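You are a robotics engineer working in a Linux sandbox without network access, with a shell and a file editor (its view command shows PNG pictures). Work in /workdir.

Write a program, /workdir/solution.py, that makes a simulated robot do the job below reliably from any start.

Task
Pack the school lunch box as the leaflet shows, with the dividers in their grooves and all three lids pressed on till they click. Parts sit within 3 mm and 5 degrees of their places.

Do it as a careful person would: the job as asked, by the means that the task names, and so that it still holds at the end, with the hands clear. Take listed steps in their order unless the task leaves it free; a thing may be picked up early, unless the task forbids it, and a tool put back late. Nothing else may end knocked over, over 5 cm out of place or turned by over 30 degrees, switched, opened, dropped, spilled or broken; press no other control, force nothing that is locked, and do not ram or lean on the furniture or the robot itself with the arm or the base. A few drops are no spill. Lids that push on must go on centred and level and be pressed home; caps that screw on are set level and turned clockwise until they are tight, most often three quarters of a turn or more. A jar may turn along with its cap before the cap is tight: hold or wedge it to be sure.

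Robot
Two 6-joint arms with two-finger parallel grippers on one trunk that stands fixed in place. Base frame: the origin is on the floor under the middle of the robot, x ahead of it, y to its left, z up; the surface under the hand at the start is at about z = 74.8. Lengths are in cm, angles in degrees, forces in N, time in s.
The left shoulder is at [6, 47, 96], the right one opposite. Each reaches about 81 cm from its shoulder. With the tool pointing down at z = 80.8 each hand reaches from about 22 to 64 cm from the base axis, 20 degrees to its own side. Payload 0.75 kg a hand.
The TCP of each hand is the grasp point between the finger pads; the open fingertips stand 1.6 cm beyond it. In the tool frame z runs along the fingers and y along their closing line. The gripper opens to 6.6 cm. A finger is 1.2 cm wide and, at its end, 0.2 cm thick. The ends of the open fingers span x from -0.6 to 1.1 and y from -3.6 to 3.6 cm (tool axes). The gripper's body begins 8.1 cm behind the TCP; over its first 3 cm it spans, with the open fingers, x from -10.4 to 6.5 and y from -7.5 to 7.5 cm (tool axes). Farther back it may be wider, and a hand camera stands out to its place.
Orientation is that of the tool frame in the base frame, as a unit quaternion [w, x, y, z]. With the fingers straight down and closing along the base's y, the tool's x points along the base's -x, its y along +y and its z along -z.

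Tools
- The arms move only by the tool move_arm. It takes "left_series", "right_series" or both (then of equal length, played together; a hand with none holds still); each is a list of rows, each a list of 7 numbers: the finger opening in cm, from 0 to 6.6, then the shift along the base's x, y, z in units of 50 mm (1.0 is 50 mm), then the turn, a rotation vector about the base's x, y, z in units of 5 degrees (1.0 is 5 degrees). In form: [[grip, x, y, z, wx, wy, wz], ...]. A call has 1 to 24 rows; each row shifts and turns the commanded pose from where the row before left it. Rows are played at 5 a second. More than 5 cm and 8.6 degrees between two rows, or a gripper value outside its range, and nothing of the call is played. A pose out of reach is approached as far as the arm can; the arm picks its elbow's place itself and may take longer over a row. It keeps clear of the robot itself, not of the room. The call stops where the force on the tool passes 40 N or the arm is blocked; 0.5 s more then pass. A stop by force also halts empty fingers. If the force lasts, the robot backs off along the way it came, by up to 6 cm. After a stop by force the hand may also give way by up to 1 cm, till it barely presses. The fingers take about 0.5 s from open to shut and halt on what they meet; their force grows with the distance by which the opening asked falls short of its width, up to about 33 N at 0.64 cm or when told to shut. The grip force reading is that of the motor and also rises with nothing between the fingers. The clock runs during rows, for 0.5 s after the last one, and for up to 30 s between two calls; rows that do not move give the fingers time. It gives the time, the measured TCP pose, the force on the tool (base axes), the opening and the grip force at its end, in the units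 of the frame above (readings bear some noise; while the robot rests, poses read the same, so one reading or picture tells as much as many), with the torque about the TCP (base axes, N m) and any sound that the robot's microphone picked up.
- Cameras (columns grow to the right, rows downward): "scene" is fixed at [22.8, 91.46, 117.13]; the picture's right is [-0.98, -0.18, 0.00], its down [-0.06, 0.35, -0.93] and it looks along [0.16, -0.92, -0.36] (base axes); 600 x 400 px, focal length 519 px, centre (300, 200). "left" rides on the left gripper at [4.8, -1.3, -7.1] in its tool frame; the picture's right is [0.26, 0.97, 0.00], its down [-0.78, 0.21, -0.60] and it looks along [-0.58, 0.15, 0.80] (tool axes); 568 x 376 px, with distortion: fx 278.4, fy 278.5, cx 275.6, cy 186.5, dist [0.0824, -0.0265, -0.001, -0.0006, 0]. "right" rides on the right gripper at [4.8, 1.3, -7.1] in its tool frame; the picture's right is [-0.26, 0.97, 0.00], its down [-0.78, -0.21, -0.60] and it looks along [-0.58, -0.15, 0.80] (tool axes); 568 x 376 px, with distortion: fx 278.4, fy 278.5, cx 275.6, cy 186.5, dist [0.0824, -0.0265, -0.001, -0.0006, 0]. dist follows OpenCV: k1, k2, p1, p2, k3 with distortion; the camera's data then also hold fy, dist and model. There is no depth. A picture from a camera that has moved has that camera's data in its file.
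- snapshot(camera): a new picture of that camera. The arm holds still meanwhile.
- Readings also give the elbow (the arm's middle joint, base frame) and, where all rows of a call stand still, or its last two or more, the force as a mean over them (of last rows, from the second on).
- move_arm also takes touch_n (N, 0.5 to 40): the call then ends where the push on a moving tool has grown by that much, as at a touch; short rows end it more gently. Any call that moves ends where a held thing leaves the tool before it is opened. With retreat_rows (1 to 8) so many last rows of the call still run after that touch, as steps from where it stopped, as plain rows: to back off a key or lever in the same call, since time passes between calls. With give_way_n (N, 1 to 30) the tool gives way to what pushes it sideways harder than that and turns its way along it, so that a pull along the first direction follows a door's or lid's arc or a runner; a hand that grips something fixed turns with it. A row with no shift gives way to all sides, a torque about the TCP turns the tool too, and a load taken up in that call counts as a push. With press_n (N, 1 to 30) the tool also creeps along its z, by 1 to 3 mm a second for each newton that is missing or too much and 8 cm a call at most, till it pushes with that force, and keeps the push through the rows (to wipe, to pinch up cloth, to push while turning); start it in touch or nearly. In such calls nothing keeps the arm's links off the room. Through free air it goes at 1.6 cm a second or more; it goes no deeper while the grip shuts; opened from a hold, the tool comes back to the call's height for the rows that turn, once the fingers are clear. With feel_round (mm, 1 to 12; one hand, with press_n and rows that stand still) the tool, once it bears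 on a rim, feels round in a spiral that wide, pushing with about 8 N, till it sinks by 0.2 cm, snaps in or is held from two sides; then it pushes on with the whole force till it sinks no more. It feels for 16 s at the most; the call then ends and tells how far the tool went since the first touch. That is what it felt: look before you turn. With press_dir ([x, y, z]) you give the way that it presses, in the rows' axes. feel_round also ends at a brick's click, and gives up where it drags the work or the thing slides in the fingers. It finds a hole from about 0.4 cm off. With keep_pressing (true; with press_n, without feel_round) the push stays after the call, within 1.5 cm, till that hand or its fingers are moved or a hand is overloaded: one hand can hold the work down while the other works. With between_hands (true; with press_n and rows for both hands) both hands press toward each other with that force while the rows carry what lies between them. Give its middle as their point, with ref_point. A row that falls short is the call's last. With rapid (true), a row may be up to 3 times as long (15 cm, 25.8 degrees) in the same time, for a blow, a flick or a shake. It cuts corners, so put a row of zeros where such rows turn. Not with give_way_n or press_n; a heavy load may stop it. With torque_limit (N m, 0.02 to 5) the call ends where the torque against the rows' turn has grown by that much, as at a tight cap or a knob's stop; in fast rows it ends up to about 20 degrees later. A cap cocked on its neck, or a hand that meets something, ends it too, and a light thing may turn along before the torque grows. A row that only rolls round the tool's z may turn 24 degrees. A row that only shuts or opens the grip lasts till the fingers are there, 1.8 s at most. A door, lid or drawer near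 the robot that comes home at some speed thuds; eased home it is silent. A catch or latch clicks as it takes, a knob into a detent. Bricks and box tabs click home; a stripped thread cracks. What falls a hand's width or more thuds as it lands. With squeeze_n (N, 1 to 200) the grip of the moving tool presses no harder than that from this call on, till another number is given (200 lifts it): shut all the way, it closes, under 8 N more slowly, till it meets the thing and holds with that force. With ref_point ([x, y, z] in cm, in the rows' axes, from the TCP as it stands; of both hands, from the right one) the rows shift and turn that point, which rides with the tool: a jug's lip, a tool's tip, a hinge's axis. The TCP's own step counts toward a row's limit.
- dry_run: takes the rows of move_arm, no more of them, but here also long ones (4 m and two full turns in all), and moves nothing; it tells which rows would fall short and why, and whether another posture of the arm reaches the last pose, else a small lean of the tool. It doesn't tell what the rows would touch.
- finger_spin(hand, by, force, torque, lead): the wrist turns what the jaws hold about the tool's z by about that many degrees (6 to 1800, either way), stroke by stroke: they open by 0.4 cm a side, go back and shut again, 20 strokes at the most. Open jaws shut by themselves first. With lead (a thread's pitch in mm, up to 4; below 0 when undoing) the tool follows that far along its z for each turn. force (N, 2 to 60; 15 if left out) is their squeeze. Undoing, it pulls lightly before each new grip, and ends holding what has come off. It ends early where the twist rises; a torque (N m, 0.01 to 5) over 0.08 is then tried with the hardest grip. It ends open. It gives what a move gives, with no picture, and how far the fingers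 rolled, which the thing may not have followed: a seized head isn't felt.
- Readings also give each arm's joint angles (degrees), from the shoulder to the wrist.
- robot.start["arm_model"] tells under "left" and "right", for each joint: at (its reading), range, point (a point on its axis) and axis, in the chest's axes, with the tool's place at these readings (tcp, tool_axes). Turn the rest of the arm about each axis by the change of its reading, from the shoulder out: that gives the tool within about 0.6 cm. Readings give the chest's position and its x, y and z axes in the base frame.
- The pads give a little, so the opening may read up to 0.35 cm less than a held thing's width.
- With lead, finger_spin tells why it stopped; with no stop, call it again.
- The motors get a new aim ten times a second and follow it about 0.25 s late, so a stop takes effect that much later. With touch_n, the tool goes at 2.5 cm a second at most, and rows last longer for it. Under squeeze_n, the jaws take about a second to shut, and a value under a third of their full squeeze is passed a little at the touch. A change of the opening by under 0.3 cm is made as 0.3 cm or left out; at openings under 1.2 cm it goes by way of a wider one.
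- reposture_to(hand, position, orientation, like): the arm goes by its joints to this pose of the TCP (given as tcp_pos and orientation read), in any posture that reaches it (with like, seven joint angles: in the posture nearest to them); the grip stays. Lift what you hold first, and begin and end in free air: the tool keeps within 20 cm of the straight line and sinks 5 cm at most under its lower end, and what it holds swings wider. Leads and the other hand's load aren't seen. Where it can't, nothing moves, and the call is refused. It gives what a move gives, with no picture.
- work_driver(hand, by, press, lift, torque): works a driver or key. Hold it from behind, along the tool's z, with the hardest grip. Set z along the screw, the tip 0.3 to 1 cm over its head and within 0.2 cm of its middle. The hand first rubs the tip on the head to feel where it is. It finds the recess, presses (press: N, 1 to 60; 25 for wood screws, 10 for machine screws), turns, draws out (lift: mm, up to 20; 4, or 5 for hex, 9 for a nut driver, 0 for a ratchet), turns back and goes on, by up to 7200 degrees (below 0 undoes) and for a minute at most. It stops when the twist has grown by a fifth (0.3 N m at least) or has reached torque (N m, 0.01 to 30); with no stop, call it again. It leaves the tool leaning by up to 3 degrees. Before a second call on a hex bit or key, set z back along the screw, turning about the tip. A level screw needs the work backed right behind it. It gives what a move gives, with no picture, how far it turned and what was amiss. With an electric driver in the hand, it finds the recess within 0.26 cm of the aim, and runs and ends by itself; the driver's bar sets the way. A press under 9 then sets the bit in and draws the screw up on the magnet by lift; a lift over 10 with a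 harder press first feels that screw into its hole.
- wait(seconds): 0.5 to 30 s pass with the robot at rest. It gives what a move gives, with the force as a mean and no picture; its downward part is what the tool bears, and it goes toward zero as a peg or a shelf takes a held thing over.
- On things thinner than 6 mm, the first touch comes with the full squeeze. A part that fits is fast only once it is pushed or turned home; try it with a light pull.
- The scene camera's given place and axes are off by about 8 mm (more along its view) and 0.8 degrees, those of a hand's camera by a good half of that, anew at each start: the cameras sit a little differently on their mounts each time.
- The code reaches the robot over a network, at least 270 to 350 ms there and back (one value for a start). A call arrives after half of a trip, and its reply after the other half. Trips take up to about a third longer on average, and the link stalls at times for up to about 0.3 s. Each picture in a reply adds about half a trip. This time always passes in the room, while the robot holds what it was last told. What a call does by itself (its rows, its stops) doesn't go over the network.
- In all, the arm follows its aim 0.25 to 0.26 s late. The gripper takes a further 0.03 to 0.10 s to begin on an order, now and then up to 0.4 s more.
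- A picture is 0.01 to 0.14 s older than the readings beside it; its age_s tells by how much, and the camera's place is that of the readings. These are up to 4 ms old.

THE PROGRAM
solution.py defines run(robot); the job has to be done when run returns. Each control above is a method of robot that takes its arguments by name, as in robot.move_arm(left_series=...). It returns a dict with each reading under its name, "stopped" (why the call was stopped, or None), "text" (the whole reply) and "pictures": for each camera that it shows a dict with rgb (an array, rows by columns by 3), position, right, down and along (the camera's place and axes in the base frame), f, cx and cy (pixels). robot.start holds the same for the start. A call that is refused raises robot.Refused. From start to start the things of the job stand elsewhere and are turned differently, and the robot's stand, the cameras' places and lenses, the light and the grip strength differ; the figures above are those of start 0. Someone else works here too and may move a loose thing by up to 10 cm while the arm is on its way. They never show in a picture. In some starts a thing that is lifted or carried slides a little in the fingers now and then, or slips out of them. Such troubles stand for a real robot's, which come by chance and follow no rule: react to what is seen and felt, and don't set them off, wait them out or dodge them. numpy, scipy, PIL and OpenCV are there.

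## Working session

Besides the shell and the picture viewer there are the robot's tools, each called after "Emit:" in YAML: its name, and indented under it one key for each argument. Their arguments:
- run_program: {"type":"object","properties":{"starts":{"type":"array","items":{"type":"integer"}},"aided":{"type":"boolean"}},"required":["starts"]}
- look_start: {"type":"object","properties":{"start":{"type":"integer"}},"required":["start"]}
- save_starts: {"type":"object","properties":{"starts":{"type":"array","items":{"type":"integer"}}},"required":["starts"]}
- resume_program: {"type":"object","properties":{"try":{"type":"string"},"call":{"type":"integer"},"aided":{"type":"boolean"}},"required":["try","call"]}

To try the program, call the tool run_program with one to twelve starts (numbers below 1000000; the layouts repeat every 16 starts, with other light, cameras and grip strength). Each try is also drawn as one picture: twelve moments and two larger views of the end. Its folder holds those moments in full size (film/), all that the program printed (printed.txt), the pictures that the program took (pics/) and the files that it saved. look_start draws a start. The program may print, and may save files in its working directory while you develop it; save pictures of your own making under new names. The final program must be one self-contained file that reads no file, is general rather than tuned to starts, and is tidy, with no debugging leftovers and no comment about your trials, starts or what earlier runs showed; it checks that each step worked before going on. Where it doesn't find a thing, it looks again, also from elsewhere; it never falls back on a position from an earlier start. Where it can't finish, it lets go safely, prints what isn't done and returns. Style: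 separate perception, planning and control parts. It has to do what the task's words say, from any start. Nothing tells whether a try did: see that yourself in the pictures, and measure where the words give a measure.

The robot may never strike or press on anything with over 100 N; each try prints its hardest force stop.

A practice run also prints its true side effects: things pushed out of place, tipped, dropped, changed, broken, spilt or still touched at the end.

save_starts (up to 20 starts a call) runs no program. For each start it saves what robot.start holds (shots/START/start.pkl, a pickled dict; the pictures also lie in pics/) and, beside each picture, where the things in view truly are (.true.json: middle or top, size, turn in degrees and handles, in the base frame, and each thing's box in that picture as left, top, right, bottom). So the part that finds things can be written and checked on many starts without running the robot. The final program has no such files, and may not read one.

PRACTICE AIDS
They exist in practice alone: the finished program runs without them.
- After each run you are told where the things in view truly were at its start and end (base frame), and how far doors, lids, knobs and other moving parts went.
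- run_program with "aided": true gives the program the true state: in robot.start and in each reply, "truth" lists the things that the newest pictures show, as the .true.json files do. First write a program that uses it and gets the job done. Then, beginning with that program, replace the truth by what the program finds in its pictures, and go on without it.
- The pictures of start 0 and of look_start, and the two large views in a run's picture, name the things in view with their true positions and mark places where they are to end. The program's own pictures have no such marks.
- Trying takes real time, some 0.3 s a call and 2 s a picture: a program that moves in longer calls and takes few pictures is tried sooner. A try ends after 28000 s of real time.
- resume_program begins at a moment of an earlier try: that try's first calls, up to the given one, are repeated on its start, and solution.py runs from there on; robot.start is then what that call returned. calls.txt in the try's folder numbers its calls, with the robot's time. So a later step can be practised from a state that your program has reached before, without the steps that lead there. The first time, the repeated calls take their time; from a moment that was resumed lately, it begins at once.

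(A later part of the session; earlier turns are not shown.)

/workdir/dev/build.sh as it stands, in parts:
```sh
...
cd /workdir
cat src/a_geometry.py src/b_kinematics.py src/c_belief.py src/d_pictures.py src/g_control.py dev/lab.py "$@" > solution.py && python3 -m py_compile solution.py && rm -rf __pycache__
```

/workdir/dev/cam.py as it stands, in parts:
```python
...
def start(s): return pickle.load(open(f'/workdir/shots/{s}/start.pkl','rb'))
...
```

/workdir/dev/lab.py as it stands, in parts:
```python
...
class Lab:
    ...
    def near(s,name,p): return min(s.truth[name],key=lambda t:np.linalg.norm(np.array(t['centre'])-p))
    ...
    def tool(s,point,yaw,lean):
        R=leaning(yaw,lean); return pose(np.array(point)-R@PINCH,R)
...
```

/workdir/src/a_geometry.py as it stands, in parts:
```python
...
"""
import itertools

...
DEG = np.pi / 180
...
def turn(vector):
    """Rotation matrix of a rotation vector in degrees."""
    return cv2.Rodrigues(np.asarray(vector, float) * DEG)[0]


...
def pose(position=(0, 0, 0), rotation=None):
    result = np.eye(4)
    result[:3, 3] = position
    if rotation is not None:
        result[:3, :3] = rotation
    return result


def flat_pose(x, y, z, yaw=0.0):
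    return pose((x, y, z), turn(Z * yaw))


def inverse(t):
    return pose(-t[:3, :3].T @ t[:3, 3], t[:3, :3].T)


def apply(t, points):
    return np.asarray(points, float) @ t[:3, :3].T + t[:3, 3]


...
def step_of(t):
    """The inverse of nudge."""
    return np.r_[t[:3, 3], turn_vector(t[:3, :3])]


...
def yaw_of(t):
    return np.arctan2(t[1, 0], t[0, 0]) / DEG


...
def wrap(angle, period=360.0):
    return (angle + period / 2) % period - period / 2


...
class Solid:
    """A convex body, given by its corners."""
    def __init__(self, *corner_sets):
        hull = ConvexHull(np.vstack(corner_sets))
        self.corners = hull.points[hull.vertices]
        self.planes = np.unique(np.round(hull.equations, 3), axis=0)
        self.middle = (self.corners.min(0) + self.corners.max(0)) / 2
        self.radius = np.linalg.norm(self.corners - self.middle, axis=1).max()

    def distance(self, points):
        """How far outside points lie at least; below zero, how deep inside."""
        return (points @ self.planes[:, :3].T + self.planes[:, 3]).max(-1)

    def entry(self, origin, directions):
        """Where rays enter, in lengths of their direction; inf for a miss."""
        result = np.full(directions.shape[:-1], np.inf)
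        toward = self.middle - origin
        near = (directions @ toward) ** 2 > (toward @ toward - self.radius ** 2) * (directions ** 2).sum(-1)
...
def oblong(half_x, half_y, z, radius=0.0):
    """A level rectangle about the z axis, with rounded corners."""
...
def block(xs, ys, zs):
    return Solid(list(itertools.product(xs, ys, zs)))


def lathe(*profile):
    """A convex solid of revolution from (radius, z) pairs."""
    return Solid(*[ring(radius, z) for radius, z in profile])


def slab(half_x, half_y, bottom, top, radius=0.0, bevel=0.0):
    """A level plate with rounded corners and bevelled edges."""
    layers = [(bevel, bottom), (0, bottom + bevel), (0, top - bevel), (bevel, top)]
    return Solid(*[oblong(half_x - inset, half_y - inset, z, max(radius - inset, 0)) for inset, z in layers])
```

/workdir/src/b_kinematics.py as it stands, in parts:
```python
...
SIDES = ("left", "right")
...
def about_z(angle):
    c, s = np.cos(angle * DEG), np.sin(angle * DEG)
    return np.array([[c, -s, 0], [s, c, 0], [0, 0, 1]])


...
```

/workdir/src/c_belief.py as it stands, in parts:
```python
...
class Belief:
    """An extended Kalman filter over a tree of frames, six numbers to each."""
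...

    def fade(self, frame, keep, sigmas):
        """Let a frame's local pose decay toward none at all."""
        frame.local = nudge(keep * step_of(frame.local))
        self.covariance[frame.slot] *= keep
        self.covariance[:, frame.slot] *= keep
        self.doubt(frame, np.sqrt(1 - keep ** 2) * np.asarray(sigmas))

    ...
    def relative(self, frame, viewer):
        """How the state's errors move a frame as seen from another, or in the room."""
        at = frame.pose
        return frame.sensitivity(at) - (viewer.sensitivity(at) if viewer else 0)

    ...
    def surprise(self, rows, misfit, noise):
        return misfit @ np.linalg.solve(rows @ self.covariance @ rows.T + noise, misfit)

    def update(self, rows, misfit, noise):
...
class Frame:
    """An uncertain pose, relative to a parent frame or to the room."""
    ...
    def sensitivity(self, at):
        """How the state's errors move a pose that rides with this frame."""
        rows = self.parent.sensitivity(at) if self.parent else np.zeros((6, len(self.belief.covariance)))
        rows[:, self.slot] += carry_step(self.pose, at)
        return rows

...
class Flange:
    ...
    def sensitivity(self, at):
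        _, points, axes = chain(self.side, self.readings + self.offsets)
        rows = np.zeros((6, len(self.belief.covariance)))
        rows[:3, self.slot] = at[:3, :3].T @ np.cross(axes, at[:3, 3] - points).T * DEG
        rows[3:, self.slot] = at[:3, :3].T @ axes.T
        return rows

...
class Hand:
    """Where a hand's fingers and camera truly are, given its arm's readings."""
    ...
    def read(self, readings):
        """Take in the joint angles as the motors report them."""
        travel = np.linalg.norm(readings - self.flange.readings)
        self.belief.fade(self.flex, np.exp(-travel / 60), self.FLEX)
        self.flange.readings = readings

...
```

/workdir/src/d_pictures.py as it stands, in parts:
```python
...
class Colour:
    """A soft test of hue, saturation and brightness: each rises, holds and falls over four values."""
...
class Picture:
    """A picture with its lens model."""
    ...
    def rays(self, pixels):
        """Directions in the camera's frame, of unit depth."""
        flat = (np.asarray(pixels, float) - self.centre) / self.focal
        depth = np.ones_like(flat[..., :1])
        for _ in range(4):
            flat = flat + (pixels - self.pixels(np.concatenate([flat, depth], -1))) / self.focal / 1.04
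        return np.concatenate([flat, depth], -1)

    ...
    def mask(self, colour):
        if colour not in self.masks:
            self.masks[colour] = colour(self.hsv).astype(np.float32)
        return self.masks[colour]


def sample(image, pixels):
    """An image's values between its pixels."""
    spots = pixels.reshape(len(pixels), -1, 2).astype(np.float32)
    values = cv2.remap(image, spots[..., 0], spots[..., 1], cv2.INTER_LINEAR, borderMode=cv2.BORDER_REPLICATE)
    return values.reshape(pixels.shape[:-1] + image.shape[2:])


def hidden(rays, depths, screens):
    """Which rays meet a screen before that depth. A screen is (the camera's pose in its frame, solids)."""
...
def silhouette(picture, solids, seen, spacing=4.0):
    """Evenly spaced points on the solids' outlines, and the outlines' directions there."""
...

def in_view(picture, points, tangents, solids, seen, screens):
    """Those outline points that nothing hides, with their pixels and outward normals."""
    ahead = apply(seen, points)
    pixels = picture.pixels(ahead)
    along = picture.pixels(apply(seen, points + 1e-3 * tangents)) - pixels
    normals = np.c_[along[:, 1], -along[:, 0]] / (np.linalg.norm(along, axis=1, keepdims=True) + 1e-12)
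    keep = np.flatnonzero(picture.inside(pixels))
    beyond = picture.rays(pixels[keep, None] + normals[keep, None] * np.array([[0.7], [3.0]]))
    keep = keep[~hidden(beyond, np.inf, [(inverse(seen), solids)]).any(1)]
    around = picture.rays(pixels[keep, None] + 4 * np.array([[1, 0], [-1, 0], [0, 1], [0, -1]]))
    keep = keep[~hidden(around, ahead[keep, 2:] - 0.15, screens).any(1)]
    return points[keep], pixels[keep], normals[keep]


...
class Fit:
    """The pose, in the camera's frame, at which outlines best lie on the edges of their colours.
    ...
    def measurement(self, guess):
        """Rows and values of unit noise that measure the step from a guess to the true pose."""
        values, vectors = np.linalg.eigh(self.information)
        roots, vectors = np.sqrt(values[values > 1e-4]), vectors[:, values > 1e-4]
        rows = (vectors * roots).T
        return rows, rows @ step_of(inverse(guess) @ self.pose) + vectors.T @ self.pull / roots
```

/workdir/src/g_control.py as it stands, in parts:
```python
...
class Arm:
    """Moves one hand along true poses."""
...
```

View /workdir/view/a.png

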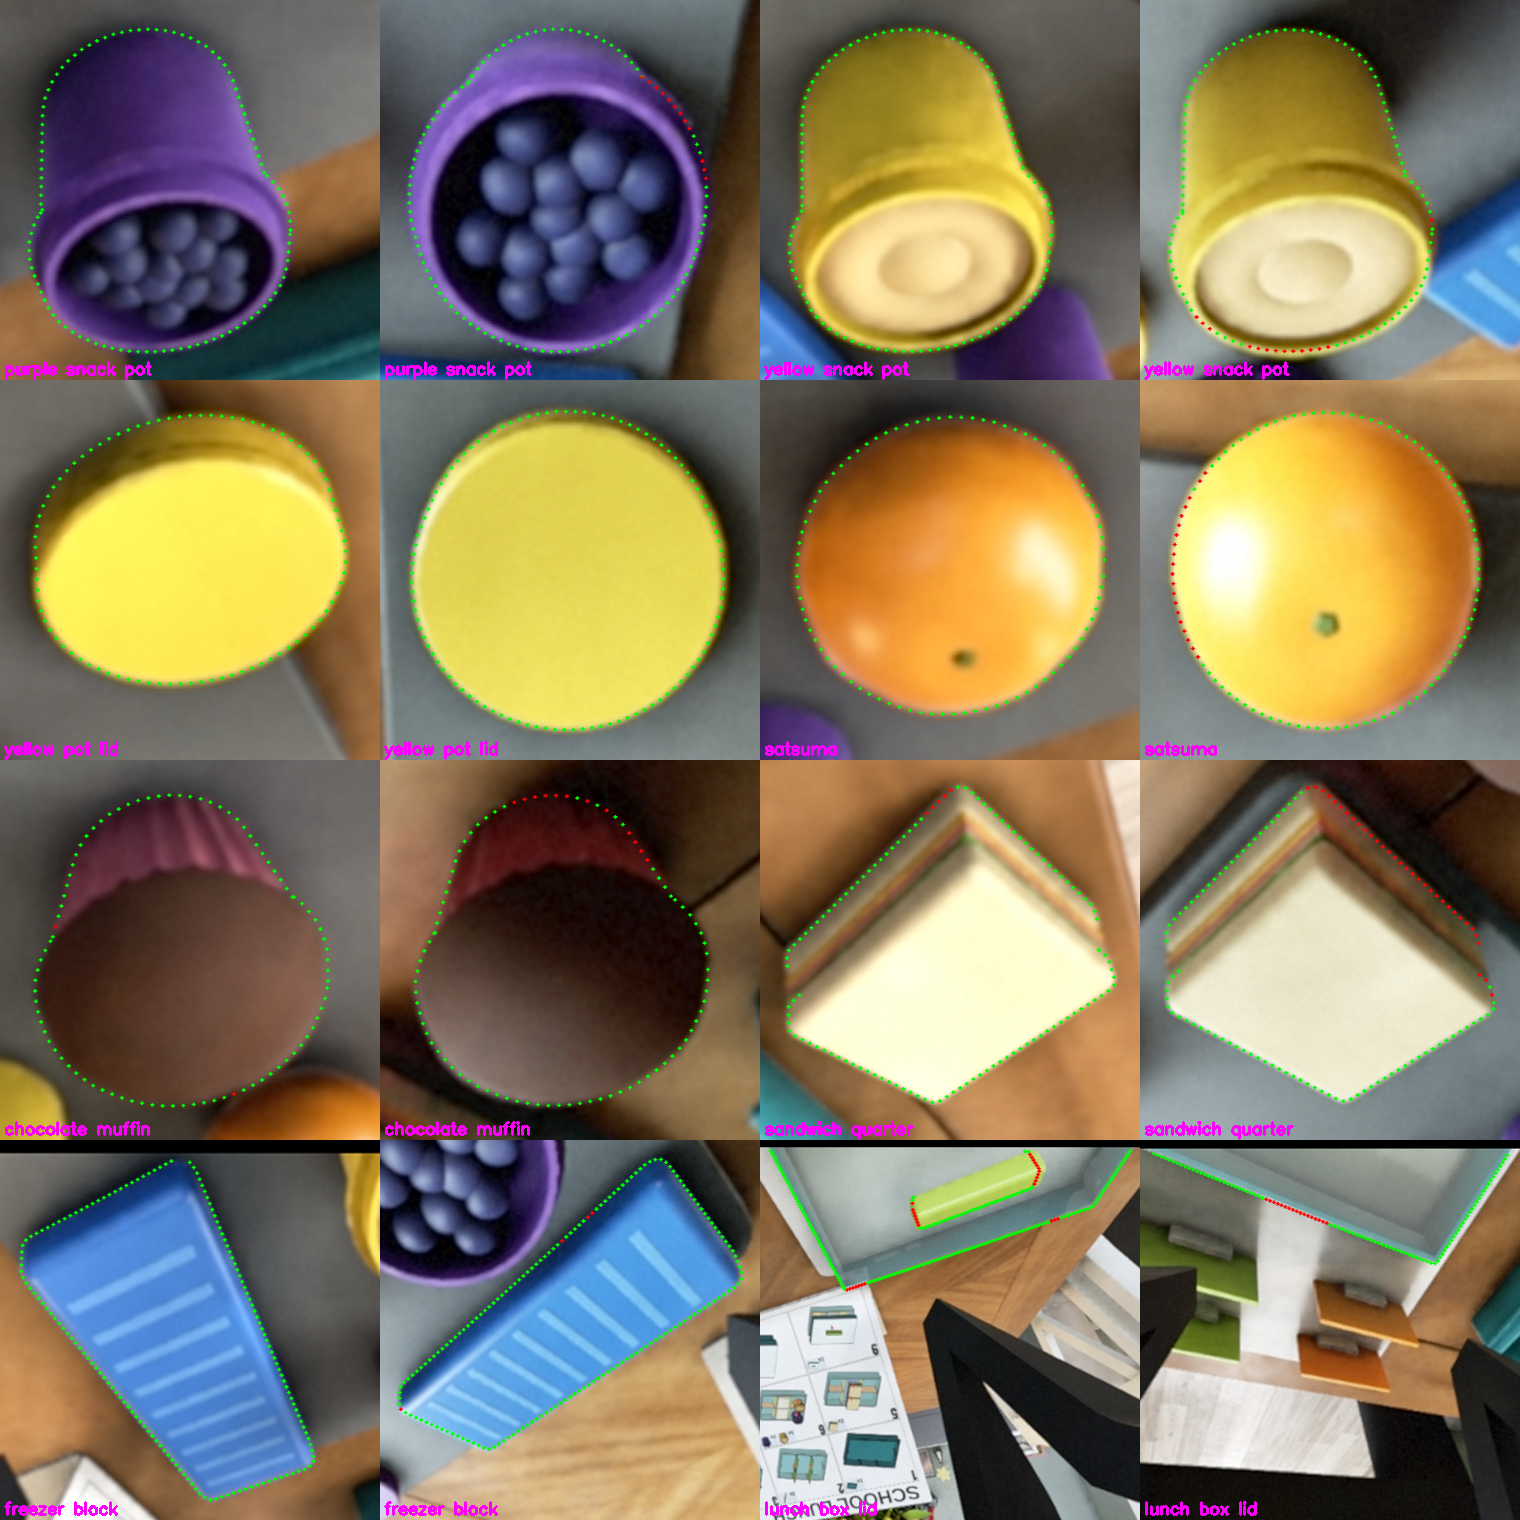

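```bash
cd /workdir; python3 - <<'E'
p='src/a_geometry.py'; s=open(p).read()
s=s.replace('''        self.radius = np.linalg.norm(self.corners - self.middle, axis=1).max()
''','''        self.radius = np.linalg.norm(self.corners - self.middle, axis=1).max()
        self.ridges = {(min(a, b), max(a, b)) for face in hull.simplices for a, b in zip(face, np.roll(face, 1))}
        self.points = hull.points

    def wire(self, spacing=0.4):
        """Close points along the edges."""
        ends = [self.points[[a, b]] for a, b in self.ridges]
        points = np.vstack([np.linspace(a, b, int(np.linalg.norm(b - a) / spacing) + 2) for a, b in ends])
        return points[np.unique(np.round(points / spacing * 1.5), axis=0, return_index=True)[1]]
''')
open(p,'w').write(s)
p='src/c_belief.py'; s=open(p).read()
s=s.replace('''    def fade(self''','''    def reset(self, frame, parent, local, sigmas):
        """Forget all about a frame and begin anew."""
        self.covariance[frame.slot] = self.covariance[:, frame.slot] = 0
        frame.parent, frame.local = parent, local
        self.doubt(frame, sigmas)

    def fade(self''')
open(p,'w').write(s)
E
cat > src/e_things.py <<'E'


# =============================================================================
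# Perception: what the things and the grippers look like
# =============================================================================
TABLE = 74.8
BOX_FLOOR = 0.33
MAT_HEIGHT = 1.2

TEAL = Colour((150, 165, 198, 207), (0.12, 0.28), (8, 20))
PALE_TEAL = Colour((150, 165, 205, 215), (0.08, 0.18), (8, 20))
BLUE = Colour((194, 203, 228, 240), (0.15, 0.35), (20, 40))
PURPLE = Colour((232, 248, 292, 310), (0.1, 0.3), (8, 20))
YELLOW = Colour((34, 43, 64, 72), (0.15, 0.35), (25, 50))
GREEN = Colour((56, 64, 105, 130), (0.15, 0.35), (15, 30))
ORANGE = Colour((12, 20, 50, 58), (0.35, 0.65), (40, 110))
CREAM = Colour((15, 28, 66, 80), (-1, 0, 0.35, 0.6), (70, 150))
BROWN = Colour((-50, -35, 18, 28), (0.12, 0.3), (0, 5, 130, 230))
WOOD = Colour((8, 16, 38, 46), (0.25, 0.4), (15, 30))
GREY = Colour((-200, -190, 190, 200), (-1, 0, 0.2, 0.38), (10, 25))
BLACK = Colour((-200, -190, 190, 200), (-1, 0, 1, 2), (-1, 0, 70, 130))


class Kind:
    """A kind of thing. Its frame stands on the middle of its foot; fingers close along its y.

    It looks the same after a turn by its period, and a round thing has the period 0."""

    def __init__(self, name, period, looks, body=None):
        self.name, self.period, self.looks = name, period, looks
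        self.body = body or [solid for _, solids in looks for solid in solids]
        self.wire = np.vstack([solid.wire() for solid in self.body])
        self.height = self.wire[:, 2].max()
        self.radius = np.linalg.norm(self.wire[:, :2], axis=1).max()
        self.foot = self.wire[self.wire[:, 2] < 0.3]


def oval(radius, half_height, centre, lowest):
    """The profile of an ellipsoid, from a latitude up."""
    angles = np.linspace(lowest, 88, int((90 - lowest) / 12) + 2) * DEG
    return list(zip(radius * np.cos(angles), centre + half_height * np.sin(angles)))


def pot(name, colour):
    cup = lathe((2.15, 0), (2.3, 0.15), (2.53, 4.0))
    collar = lathe((2.67, 3.95), (2.77, 4.1), (2.56, 4.9), (2.46, 5.0))
    return Kind(name, 0, [(colour, [cup, collar])])


def pot_lid(name, colour):
    return Kind(name, 0, [(colour, [lathe((2.83, 0), (2.85, 1.09), (2.74, 1.2))])])


BOX = Kind("lunch box", 180, [(TEAL, [Solid(oblong(7.8, 10.8, 4.6, 0.6), oblong(7.8, 10.8, 0.3, 0.6),
                                            oblong(7.6, 10.6, 0, 0.6)), slab(8.2, 11.2, 3.45, 3.75, 0.1)])],
           [block((s * 7.5, s * 7.8), (-10.8, 10.8), (0, 4.6)) for s in (1, -1)]
           + [block((-7.8, 7.8), (s * 10.5, s * 10.8), (0, 4.6)) for s in (1, -1)]
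           + [block((s * 7.8, s * 8.2), (-11.2, 11.2), (3.45, 3.75)) for s in (1, -1)]
           + [block((-8.2, 8.2), (s * 10.8, s * 11.2), (3.45, 3.75)) for s in (1, -1)])
MAT = Kind("mat", 180, [(GREY, [slab(13.5, 14.5, 0, MAT_HEIGHT, 1.0, 0.1)])])
LONG_DIVIDER = Kind("long divider", 360, [(GREEN, [slab(7.45, 0.15, 0, 4.1), block((-0.5, 0.5), (0, 0.65), (0, 3.9))])])
SHORT_DIVIDER = Kind("short divider", 180, [(ORANGE, [slab(3.3, 0.15, 0, 4.1)])])
FREEZER_BLOCK = Kind("freezer block", 180, [(BLUE, [slab(6.8, 2.7, 0, 1.55, 0.5, 0.25)])])
SANDWICH = Kind("sandwich", 180, [(CREAM, [slab(3.1, 2.6, 0, 2.7, 0.3, 0.1)])])
PURPLE_POT, YELLOW_POT = pot("purple pot", PURPLE), pot("yellow pot", YELLOW)
PURPLE_LID, YELLOW_LID = pot_lid("purple pot lid", PURPLE), pot_lid("yellow pot lid", YELLOW)
MUFFIN = Kind("muffin", 0, [(BROWN, [lathe((1.85, 0), (2.55, 2.8)), lathe((2.4, 2.55), *oval(2.7, 1.7, 2.95, 0))])])
SATSUMA = Kind("satsuma", 0, [(ORANGE, [lathe(*oval(2.7, 2.25, 1.9, -57.5))])])
BOX_LID = Kind("box lid", 180, [(GREEN, [slab(4.0, 0.75, 3.0, 5.0, 0.3, 0.15)]),
                                (PALE_TEAL, [slab(11.15, 8.15, 0, 3.0, 0.15)])])

FINGERTIP = np.array([0.45, 0.0, 1.6])


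@functools.lru_cache(maxsize=None)
def finger_solids(millimetres):
    blade = [(0.96, 0, 1.6), (-0.07, 0, 1.6), (0.96, 0.07, 1.6), (-0.07, 0.07, 1.6),
             (-2.39, 0.59, -5.5), (2.45, 0.5, -5.5), (2.1, 2.35, -3.9), (-1.9, 2.35, -3.9)]
    root = list(itertools.product((-2, 3.05), (0.1, 2.9), (-5.15, -7.5))) + [(2.1, 2.9, -4.3), (2.1, 0.1, -4.3)]
    return [Solid((np.array(part) + Y * millimetres / 20) * [1, sign, 1]) for part in (blade, root) for sign in (1, -1)]


def fingers(opening):
    return finger_solids(int(round(opening * 10)))


PALM = [block((-3.2, 3), (-7.6, 7.6), (-10.2, -8.1)), block((3, 6.5), (-2.8, 2.8), (-9.5, -7.1)),
        block((-11.5, -3), (-3.5, 3.5), (-14, -9.9)), block((-3.5, 3), (-3, 3), (-22, -10))]


def finger_edges(opening):
    """Points on those edges of the fingers that the hand's own camera sees sharply, and their directions."""
    corners = np.array([(0.96, 0, 1.6), (-0.07, 0, 1.6), (-1.57, 0.38, -3), (0.96, 0.07, 1.6), (1.91, 1.96, -3)])
    points, tangents = [], []
    for sign in (1, -1):
        placed = (corners + Y * opening / 2) * [1, sign, 1]
        for a, b, shares in [(0, 1, np.linspace(0.25, 0.75, 8)), (1, 2, np.linspace(0.05, 0.8, 24)),
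                             (4, 3, np.linspace(0.45, 0.95, 20))]:
            points += [placed[a] + share * (placed[b] - placed[a]) for share in shares]
            tangents += [sign * (placed[a] - placed[b])] * len(shares)
    return np.array(points), np.array(tangents)
E
sed -i 's/^import itertools/import functools\nimport itertools/' src/a_geometry.py
cat > src/f_scene.py <<'E'


# =============================================================================
# Perception: finding things and keeping track of them
# =============================================================================
class Thing(Frame):
    """One of the things; sightings counts the pictures that showed it where it is believed to be."""

    def __init__(self, belief, kind):
        super().__init__(belief, None, np.eye(4), np.zeros(6))
        self.kind, self.sightings, self.packed = kind, 0, False

    @property
    def place(self):
        return self.pose[:3, 3]

    @property
    def middle(self):
        return apply(self.pose, Z * self.kind.height / 2)


class View:
    """A picture, and the frame of the camera that took it."""

    def __init__(self, scene, picture, camera):
        self.scene, self.picture, self.camera = scene, picture, camera

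    def screens(self, without=None):
        """The grippers and things that may hide something."""
        bodies = [(hand.tool.pose, fingers(hand.opening) + (PALM if hand.camera is not self.camera else []))
                  for hand in self.scene.hands.values()]
        bodies += [(thing.pose, thing.kind.body) for thing in self.scene.known()
                   if thing is not without and thing.kind is not MAT]
        return [(inverse(at) @ self.camera.pose, solids) for at, solids in bodies]

    def outlines(self, kind, screens):
        """The function that gives a kind's visible outlines for a pose in the camera's frame."""
        def parts(seen):
            found = [(colour, *in_view(self.picture, *silhouette(self.picture, solids, seen), solids, seen, screens))
                     for colour, solids in kind.looks]
            return [part for part in found if len(part[1])]
        return parts

    def fit(self, kind, guess, spread, screens):
        """Fit a kind near a pose in the room, and note how much of its outline was in view."""
        fit = Fit(self.picture, self.outlines(kind, screens), inverse(self.camera.pose) @ guess, spread)
        whole = sum(len(silhouette(self.picture, solids, fit.pose)[0]) for _, solids in kind.looks[-1:])
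        fit.visible = fit.expected / max(whole / len(kind.looks[-1][1]) ** 0.8, 1)
        return fit

    def support(self, kind, yaw, places, bare):
        """How well the picture bears out a kind's outline, at each of some places close together."""
        picture, to_camera = self.picture, inverse(self.camera.pose)
        seen = to_camera @ flat_pose(*places.mean(0), yaw)
        shifts = (places - places.mean(0)) @ to_camera[:3, :3].T
        score = np.zeros(len(places))
        for colour, solids in kind.looks:
            spacing = solids[0].radius * picture.focal[0] / max(seen[2, 3], 5) / 8
            points, tangents = silhouette(picture, solids, seen, spacing)
            points, _, normals = in_view(picture, points, tangents, solids, seen, [], margin=-150)
            if len(points) < 8:
                continue
            pixels = picture.pixels(apply(seen, points) + shifts[:, None])
            clear = picture.inside(pixels) * sample(bare, pixels)
            for reach in (2.5, max(grid_step(kind) * picture.focal[0] / seen[2, 3], 4)):
                inner, outer = pixels - reach * normals, pixels + reach * normals
                step = np.linalg.norm(sample(picture.tones, inner) - sample(picture.tones, outer), axis=-1)
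                like = sample(picture.mask(colour), inner) * (1 - 0.65 * sample(picture.mask(colour), outer))
                score += (clear * like * step / (step + 1.5)).mean(1) / 2 / len(kind.looks)
        return score

    def guesses(self, kind, around, radius, yaws):
        """The few flat poses within a radius at which a kind most likely stands."""
        picture, scene, step = self.picture, self.scene, grid_step(kind)
        offsets = np.array(list(itertools.product(np.arange(-radius, radius, step), repeat=2)))
        spots = around[:2] + offsets[np.linalg.norm(offsets, axis=1) < radius]
        places = np.c_[spots, scene.ground(kind, spots)]
        colour, solids = kind.looks[0]
        ahead = apply(inverse(self.camera.pose), places + Z * solids[0].middle[2])
        pixels = picture.pixels(ahead)
        likely = picture.inside(pixels) & (ahead[:, 2] > 3) & (places[:, 0] < scene.far_edge())
        likely &= sample(cv2.blur(picture.mask(colour), (15, 15)), pixels[None])[0] > 0.1
        places = places[likely]
        grid = np.stack(np.meshgrid(*[np.arange(0, size, 4) for size in picture.size]), -1)
        bare = ~hidden(picture.rays(grid), np.inf, self.screens()[:2])
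        bare = cv2.resize(bare.astype(np.float32), tuple(picture.size.tolist()))
        cells = np.unique(places[:, :2] // (10 * step), axis=0, return_inverse=True)[1].ravel()
        scored = [np.zeros((0, 5))]
        for cell, yaw in itertools.product(np.unique(cells), yaws):
            group = places[cells == cell]
            scored.append(np.c_[group, np.full(len(group), yaw), self.support(kind, yaw, group, bare)])
        scored, best = np.vstack(scored), []
        while len(scored) and len(best) < 5 and scored[:, 4].max() > 0.12:
            best.append(scored[np.argmax(scored[:, 4])])
            apart = np.linalg.norm(scored[:, :2] - best[-1][:2], axis=1) > 3.5 * step
            scored = scored[apart | (np.abs(wrap(scored[:, 3] - best[-1][3], 180)) > 50)]
        return [flat_pose(*row[:4]) for row in best]


def grid_step(kind):
    return max(0.6, kind.radius / 12)


class Scene:
    """Everything that is known about the hands and the things."""
    FLAT = np.array([0.6, 0.6, 0.04, 0.2, 0.2, 5.0])
    LEANING = np.array([0.6, 0.6, 0.3, 4.0, 4.0, 6.0])
    IN_GRIP = np.array([0.3, 0.08, 0.3, 1.0, 5.0, 1.0])

    def __init__(self, kinds):
        self.belief = Belief()
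        self.hands = {side: Hand(self.belief, side) for side in SIDES}
        self.box = Thing(self.belief, BOX)
        self.mats = [Thing(self.belief, MAT) for _ in range(2)]
        self.parts = [Thing(self.belief, kind) for kind in kinds]
        self.things = [self.box] + self.mats + self.parts
        self.table_edges = []

    def known(self):
        return [thing for thing in self.things if thing.sightings]

    def holder(self, thing):
        return next((hand for hand in self.hands.values() if hand.held is thing), None)

    def far_edge(self):
        """The x at which the work ends; what stands behind it is none of the job's."""
        corners = [apply(mat.pose, MAT.foot)[:, 0].max() for mat in self.mats if mat.sightings]
        return max(corners) + 3 if corners else 85.0

    def near_edge(self):
        """The x from which on there surely is table."""
        corners = [apply(thing.pose, thing.kind.foot)[:, 0].min() for thing in self.mats + [self.box] if thing.sightings]
        return min(corners + ([np.median(self.table_edges)] if self.table_edges else []))

    def ground(self, kind, spots):
        """The height at which a thing would stand at each spot."""
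        heights = np.full(len(spots), TABLE)
        if kind not in (BOX, MAT):
            for base, half, height in [(mat, (13.5, 14.5), MAT_HEIGHT) for mat in self.mats] + [
                    (self.box, (7.5, 10.5), BOX_FLOOR)]:
                inside = np.abs(apply(inverse(base.pose), np.c_[spots, heights])[:, :2]) < half
                heights[inside.all(1) & bool(base.sightings)] = TABLE + height
        return heights

    def rests(self, kind, near):
        """The ways a thing may rest near a pose, flat or leaning on a mat's edge: (pose, sigmas)."""
        spot, yaw = near[:2, 3], yaw_of(near)
        heights = set(self.ground(kind, spot + 0.7 * np.array([[0, 0], [1, 0], [-1, 0], [0, 1], [0, -1]])))
        ways = [(flat_pose(*spot, height, yaw), self.FLAT) for height in heights]
        for mat in [mat for mat in self.mats if mat.sightings and kind not in (BOX, MAT)]:
            local = apply(inverse(mat.pose), near[:3, 3])[:2]
            beyond = np.abs(local) - (13.5, 14.5)
            outward = mat.pose[:3, np.argmax(beyond)] * np.sign(local[np.argmax(beyond)])
            extent = (kind.foot @ about_z(yaw).T @ outward).max()
            if -0.8 < beyond.max() < extent + 0.8:
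                angle = np.arctan2(MAT_HEIGHT, max(beyond.max(), 0.3) + extent)
                rotation = turn(np.cross(Z, outward) * angle / DEG) @ about_z(yaw)
                ways.append((pose((*spot, TABLE + extent * np.sin(angle)), rotation), self.LEANING))
        return ways

    def absorb(self, view, frame, fit, floor, slack=None):
        """Take in a fit. Where it is too surprising, the frame has moved within its slack."""
        rows, values = fit.measurement(inverse(view.camera.pose) @ frame.pose)
        noise = np.eye(len(values)) + rows @ np.diag(np.square(floor)) @ rows.T
        rows = rows @ self.belief.relative(frame, view.camera)
        if slack is not None and self.belief.surprise(rows, values, noise) > 20:
            self.belief.doubt(frame, slack)
        self.belief.update(rows, values, noise)

    @staticmethod
    def floor(kind):
        """How far a fit may be off, whatever the number of its points."""
        if kind is MAT:
            return [0.3, 0.3, 0.3, 0.7, 0.7, 0.7]
        return [0.03, 0.03, 0.05] + [1.2 / kind.radius] * 3 if kind.period else [0.04, 0.04, 0.08, 1.0, 1.0, 1.0]

    def track(self, view, thing):
        """Whether the picture shows a thing about where it is believed to be; None if it can't tell."""
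        screens, kind = view.screens(thing), thing.kind
        slack = self.IN_GRIP if self.holder(thing) else self.FLAT
        spread = self.belief.spread(thing, view.camera) + np.diag([0.06, 0.06, 0.06, 0.3, 0.3, 0.3]) ** 2
        fit = view.fit(kind, thing.pose, spread, screens)
        if fit.expected < 20 or fit.visible < 0.2:
            return None
        if fit.share < 0.8:
            wider = view.fit(kind, thing.pose, spread + np.diag(slack) ** 2, screens)
            fit = wider if wider.matched > 1.2 * fit.matched + 4 else fit
        if fit.share < (0.45 if kind is MAT else 0.55):
            return False if fit.visible > 0.45 and fit.share < 0.45 else None
        self.absorb(view, thing, fit, self.floor(kind), slack)
        thing.sightings += 1
        return True

    def candidates(self, view, kind, around, radius):
        """Convincing fits of a kind within a radius: (merit, fit, resting pose, its sigmas)."""
        if kind in (BOX, MAT):
            yaws = np.arange(-40, 41, 8) if kind is BOX else np.arange(-12, 13, 6)
        else:
            yaws = np.arange(0, 180, 60 / kind.radius) if kind.period else [0]
        screens, found = view.screens(), []
        blur = np.diag([0.1, 0.1, 0.1, 0.3, 0.3, 0.3]) ** 2
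        for guess in view.guesses(kind, around, radius, yaws):
            rows = view.camera.sensitivity(guess)
            doubt = rows @ self.belief.covariance @ rows.T + blur
            wide = np.diag(self.FLAT * [1, 1, 4, 10, 10, 1] * grid_step(kind) / 0.6) ** 2
            rough = view.fit(kind, guess, doubt + wide, screens)
            if rough.share < 0.35:
                continue
            for rest, sigmas in self.rests(kind, view.camera.pose @ rough.pose):
                for turned in [rest] + [rest @ flat_pose(0, 0, 0, 180)] * (kind.period == 360):
                    fit = view.fit(kind, turned, doubt + np.diag(sigmas) ** 2, screens)
                    step = step_of(inverse(turned) @ view.camera.pose @ fit.pose)
                    strain = step @ np.linalg.solve(doubt + np.diag(sigmas * [3, 3, 1, 1, 1, 3]) ** 2, step)
                    merit = fit.share - 0.01 * strain - 0.02 * (sigmas is self.LEANING)
                    if fit.visible > 0.5 and fit.expected > 20 and merit > (0.5 if kind is MAT else 0.68):
                        found.append((merit + 0.1 * min(fit.visible, 1), fit, turned, sigmas))
        return found

    def search(self, view, things, around, radius):
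        """Look for things that have no known place; the best fits that don't overlap win."""
        for thing in things:
            thing.sightings = 0
        found = [(kind, *candidate) for kind in dict.fromkeys(thing.kind for thing in things)
                 for candidate in self.candidates(view, kind, around, radius)]
        for kind, _, fit, rest, sigmas in sorted(found, key=lambda entry: -entry[1]):
            thing = next((thing for thing in things if thing.kind is kind and not thing.sightings), None)
            if thing and not self.taken(kind, rest):
                self.belief.reset(thing, None, rest, sigmas * [3, 3, 1, 1, 1, 3 * bool(kind.period)])
                self.absorb(view, thing, fit, self.floor(kind))
                thing.sightings = 1

    def taken(self, kind, at):
        """Whether a known thing already fills the room that a thing at this pose would need."""
        for other in self.known():
            if (kind is MAT) != (other.kind is MAT):
                continue
            points = apply(inverse(other.pose) @ at, kind.wire * 0.8 + Z * 0.1 * kind.height)
            middles = np.linalg.norm(apply(at, Z * kind.height / 2) - other.middle)
            if middles < 1.5 or any((solid.distance(points) < 0).any() for solid in other.kind.body):
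                return True
        return False

    def note_table_edge(self, view):
        """Where the wood ends in front of the box, if the picture shows it."""
        xs = np.arange(-35, -9, 0.25) + self.box.place[0]
        ys = np.arange(-14, 15, 1.0) + self.box.place[1]
        ahead = apply(inverse(view.camera.pose), np.stack(np.meshgrid(xs, ys, TABLE), -1)[:, :, 0])
        pixels = view.picture.pixels(ahead)
        clear = view.picture.inside(pixels) & ~hidden(ahead / ahead[..., 2:], ahead[..., 2], view.screens())
        counts = clear.sum(0)
        wood = (sample(view.picture.mask(WOOD), pixels) * clear).sum(0) / np.maximum(counts, 1)
        for at in range(len(xs) - 8, 8, -1):
            if counts[at - 8:at + 8].min() > 8 and wood[at:at + 8].min() > 0.6 > 2 * wood[at - 8:at - 2].max():
                self.table_edges.append(xs[at])
                break

    def locate_fingers(self, hand, pictures):
        """Fit the open fingers: they alone stay dark in pictures from different places."""
        picture = Picture({**pictures[0], "rgb": np.sort([data["rgb"] for data in pictures], 0)[-2]})
        points, tangents = finger_edges(hand.opening)
        spread = self.belief.spread(hand.tool, hand.camera) + np.diag([0.15, 0.15, 0.15, 0.1, 0.1, 0.1]) ** 2
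        fit = Fit(picture, lambda seen: [(BLACK, *in_view(picture, points, tangents, [], seen, []))],
                  inverse(hand.camera.local), spread)
        if fit.share > 0.6:
            self.absorb(View(self, picture, hand.camera), hand.tool, fit, [0.01, 0.01, 0.02, 0.03, 0.03, 0.03])
        return fit.share > 0.6
E
python3 - <<'E'
p='/workdir/src/d_pictures.py'; s=open(p).read()
s=s.replace('def in_view(picture, points, tangents, solids, seen, screens):','def in_view(picture, points, tangents, solids, seen, screens, margin=3):').replace('keep = np.flatnonzero(picture.inside(pixels))','keep = np.flatnonzero(picture.inside(pixels, margin))')
open(p,'w').write(s)
E
cat > dev/t13.py <<'E'
exec(open('/workdir/dev/an.py').read())
import time,json
for s in range(16):
    d=pickle.load(open(f'shots/{s}/start.pkl','rb')); sc=Scene([]); t0=time.time()
    for side in SIDES: A=Arm(type('R',(),{'start':d}),sc.hands[side])
    p=Picture(d['pictures']['scene']); cam=Frame(sc.belief,None,p.given,[.8,.8,1.2,.8,.8,.8]); v=View(sc,p,cam)
    c=sc.candidates(v,BOX,np.array([45,0]),45)
    sc.search(v,[sc.box],np.array([45,0]),45)
    b=[t for t in json.load(open(f'shots/{s}/pics/000_scene.true.json'))['things'] if t['name']=='teal lunch box'][0]
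    print(s,sc.box.sightings,sc.box.place-[*b['centre'][:2],74.8],round(yaw_of(sc.box.pose),1),[(round(x[0],2),x[1].expected,round(x[1].visible,2)) for x in c],round(time.time()-t0,1))
E
python3 dev/t13.py
```

```text
0 1 [ 0.73 -0.31 -0.  ] 0.7 [(np.float64(0.94), 81, 0.95), (np.float64(0.91), 80, 0.94), (np.float64(0.91), 76, 0.95), (np.float64(0.88), 77, 0.94)] 1.5
1 1 [ 1.29 -0.34 -0.  ] 0.7 [(np.float64(0.99), 84, 0.98)] 1.7
2 1 [-0.05  0.33 -0.  ] 0.3 [(np.float64(1.06), 83, 0.94), (np.float64(1.05), 82, 0.93), (np.float64(1.06), 82, 0.93), (np.float64(1.04), 84, 0.95)] 1.5
3 1 [ 0.46  2.45 -0.  ] 0.8 [(np.float64(0.89), 75, 0.93), (np.float64(0.95), 76, 0.95), (np.float64(0.9), 75, 0.93)] 1.3
4 1 [ 0.67 -5.28 -0.  ] 2.8 [(np.float64(0.78), 73, 0.93)] 1.9
5 1 [ 0.34  0.07 -0.  ] -0.1 [(np.float64(0.97), 81, 0.94), (np.float64(0.95), 80, 0.94), (np.float64(0.89), 83, 0.96), (np.float64(0.95), 81, 0.95)] 1.2
6 1 [ 1.31 -0.21  0.  ] 1.5 [(np.float64(1.09), 75, 0.94), (np.float64(1.09), 75, 0.94), (np.float64(1.09), 74, 0.93), (np.float64(1.09), 75, 0.94), (np.float64(1.09), 74, 0.93)] 1.2
7 0 [-46.2  -3.8 -74.8] 0.0 [] 1.6
8 1 [ 0.95 -0.32 -0.  ] 0.7 [(np.float64(1.07), 87, 0.95), (np.float64(1.07), 87, 0.95), (np.float64(1.07), 87, 0.95), (np.float64(1.06), 87, 0.95), (np.float64(1.07), 87, 0.95)] 1.5
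9 1 [ 0.88  0.71 -0.  ] -0.0 [(np.float64(0.99), 75, 0.94), (np.float64(0.95), 75, 0.94), (np.float64(0.99), 75, 0.94)] 0.9
10 1 [-0.97 -0.39  0.  ] 1.1 [(np.float64(0.99), 71, 0.93), (np.float64(0.82), 64, 0.94), (np.float64(1.0), 71, 0.92), (np.float64(0.84), 64, 0.95)] 1.2
11 1 [-0.72  0.21  0.  ] -0.6 [(np.float64(1.08), 79, 0.95), (np.float64(1.08), 79, 0.95), (np.float64(1.08), 79, 0.95), (np.float64(1.08), 79, 0.95), (np.float64(0.98), 77, 0.94)] 1.4
12 1 [ 1.02 -2.24 -0.  ] 0.1 [(np.float64(0.99), 64, 0.94), (np.float64(1.01), 64, 0.94), (np.float64(0.92), 65, 0.94), (np.float64(1.02), 64, 0.94)] 0.9
13 1 [ 1.33  1.45 -0.  ] 2.2 [(np.float64(0.96), 81, 0.96), (np.float64(0.83), 78, 0.94)] 1.5
14 1 [-1.18  1.43  0.  ] 0.5 [(np.float64(0.88), 80, 0.95), (np.float64(0.88), 81, 0.96), (np.float64(0.82), 78, 0.95)] 1.1
15 1 [ 0.71  0.07 -0.  ] 0.2 [(np.float64(1.05), 66, 0.9), (np.float64(0.87), 65, 0.94), (np.float64(1.04), 68, 0.92), (np.float64(0.8), 64, 0.95)] 1.2
```

```bash
cd /workdir; grep -n "rep\|touch\|press" runs/008_start5/notes.txt | cut -c1-220 | head -24; python3 - <<'E'
import pickle
L=pickle.load(open('/workdir/runs/009_start5/log.pkl','rb')); print([k for k in L[3]['r']]); print(L[3]['r']['text'][:300])
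E
```

```text
2:rep 4.6 [-0.04  0.14  0.07 -0.33  0.16 -0.13] [1.9, -2.2, 6.2] 
64:rep 109.2 [-0.05  0.23 -0.16 -0.09  0.33  0.24] [2.1, -3.4, 5.7] 
96:press 8 [32.5  11.65 76.36] 126.6 [ 0.28  2.68  0.73  0.09 -2.66  0.48] [-0.3, 0.0, 10.5] 
121:press 20 [32.51 11.65 76.35] 131.6 [ 0.27  2.65  0.81  0.17 -2.82  0.42] [-4.9, 7.1, 24.2] 
123:press 30 [32.49 11.66 76.37] 135.0 [ 0.28  2.65  0.77  0.09 -2.66  0.48] [-3.5, 2.9, 1.2] stopped in row 5 (left hand): the force on the tool passed its limit at 42 N (the readings are from after the stop); the comma
126:rep 140.0 [ 0.11  2.39  0.55  0.05 -0.12  0.16] [-0.5, -0.2, -7.8] 
127:touch [32.   12.24 82.36] 141.5 [0. 0. 0. 0. 0. 0.] [0.7, 0.3, -0.4] stopped in row 2 (left hand): the force on the tool changed by as much as was asked; the commanded pose now lies on the row's line, as far along as
169:press 8 [32.27 11.77 76.91] 162.4 [ 0.27  1.85  0.59 -3.29 -1.37  3.46] [-8.2, 11.8, 26.3] 
194:press 20 [32.26 11.77 76.91] 167.4 [ 0.22  1.83  0.69 -2.81 -1.57  2.85] [-8.5, 12.1, 23.2] 
196:press 30 [32.22 11.76 76.94] 170.5 [ 0.16  1.76  0.73 -2.6  -1.55  2.58] [-2.0, 4.0, 3.6] stopped in row 3 (left hand): the force on the tool passed its limit at 47 N (the readings are from after the stop); the comma
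199:rep 175.3 [ 0.15  2.09  0.76 -0.66 -0.32  0.76] [-1.0, 2.7, -9.8] 
200:touch [31.96 12.17 82.4 ] 177.0 [0. 0. 0. 0. 0. 0.] [0.0, -0.6, -3.7] stopped in row 3 (left hand): the force on the tool changed by as much as was asked; the commanded pose now lies on the row's line, as far along a
['stopped', 'text', 'taken', 'truth', 'pictures']
taken
```

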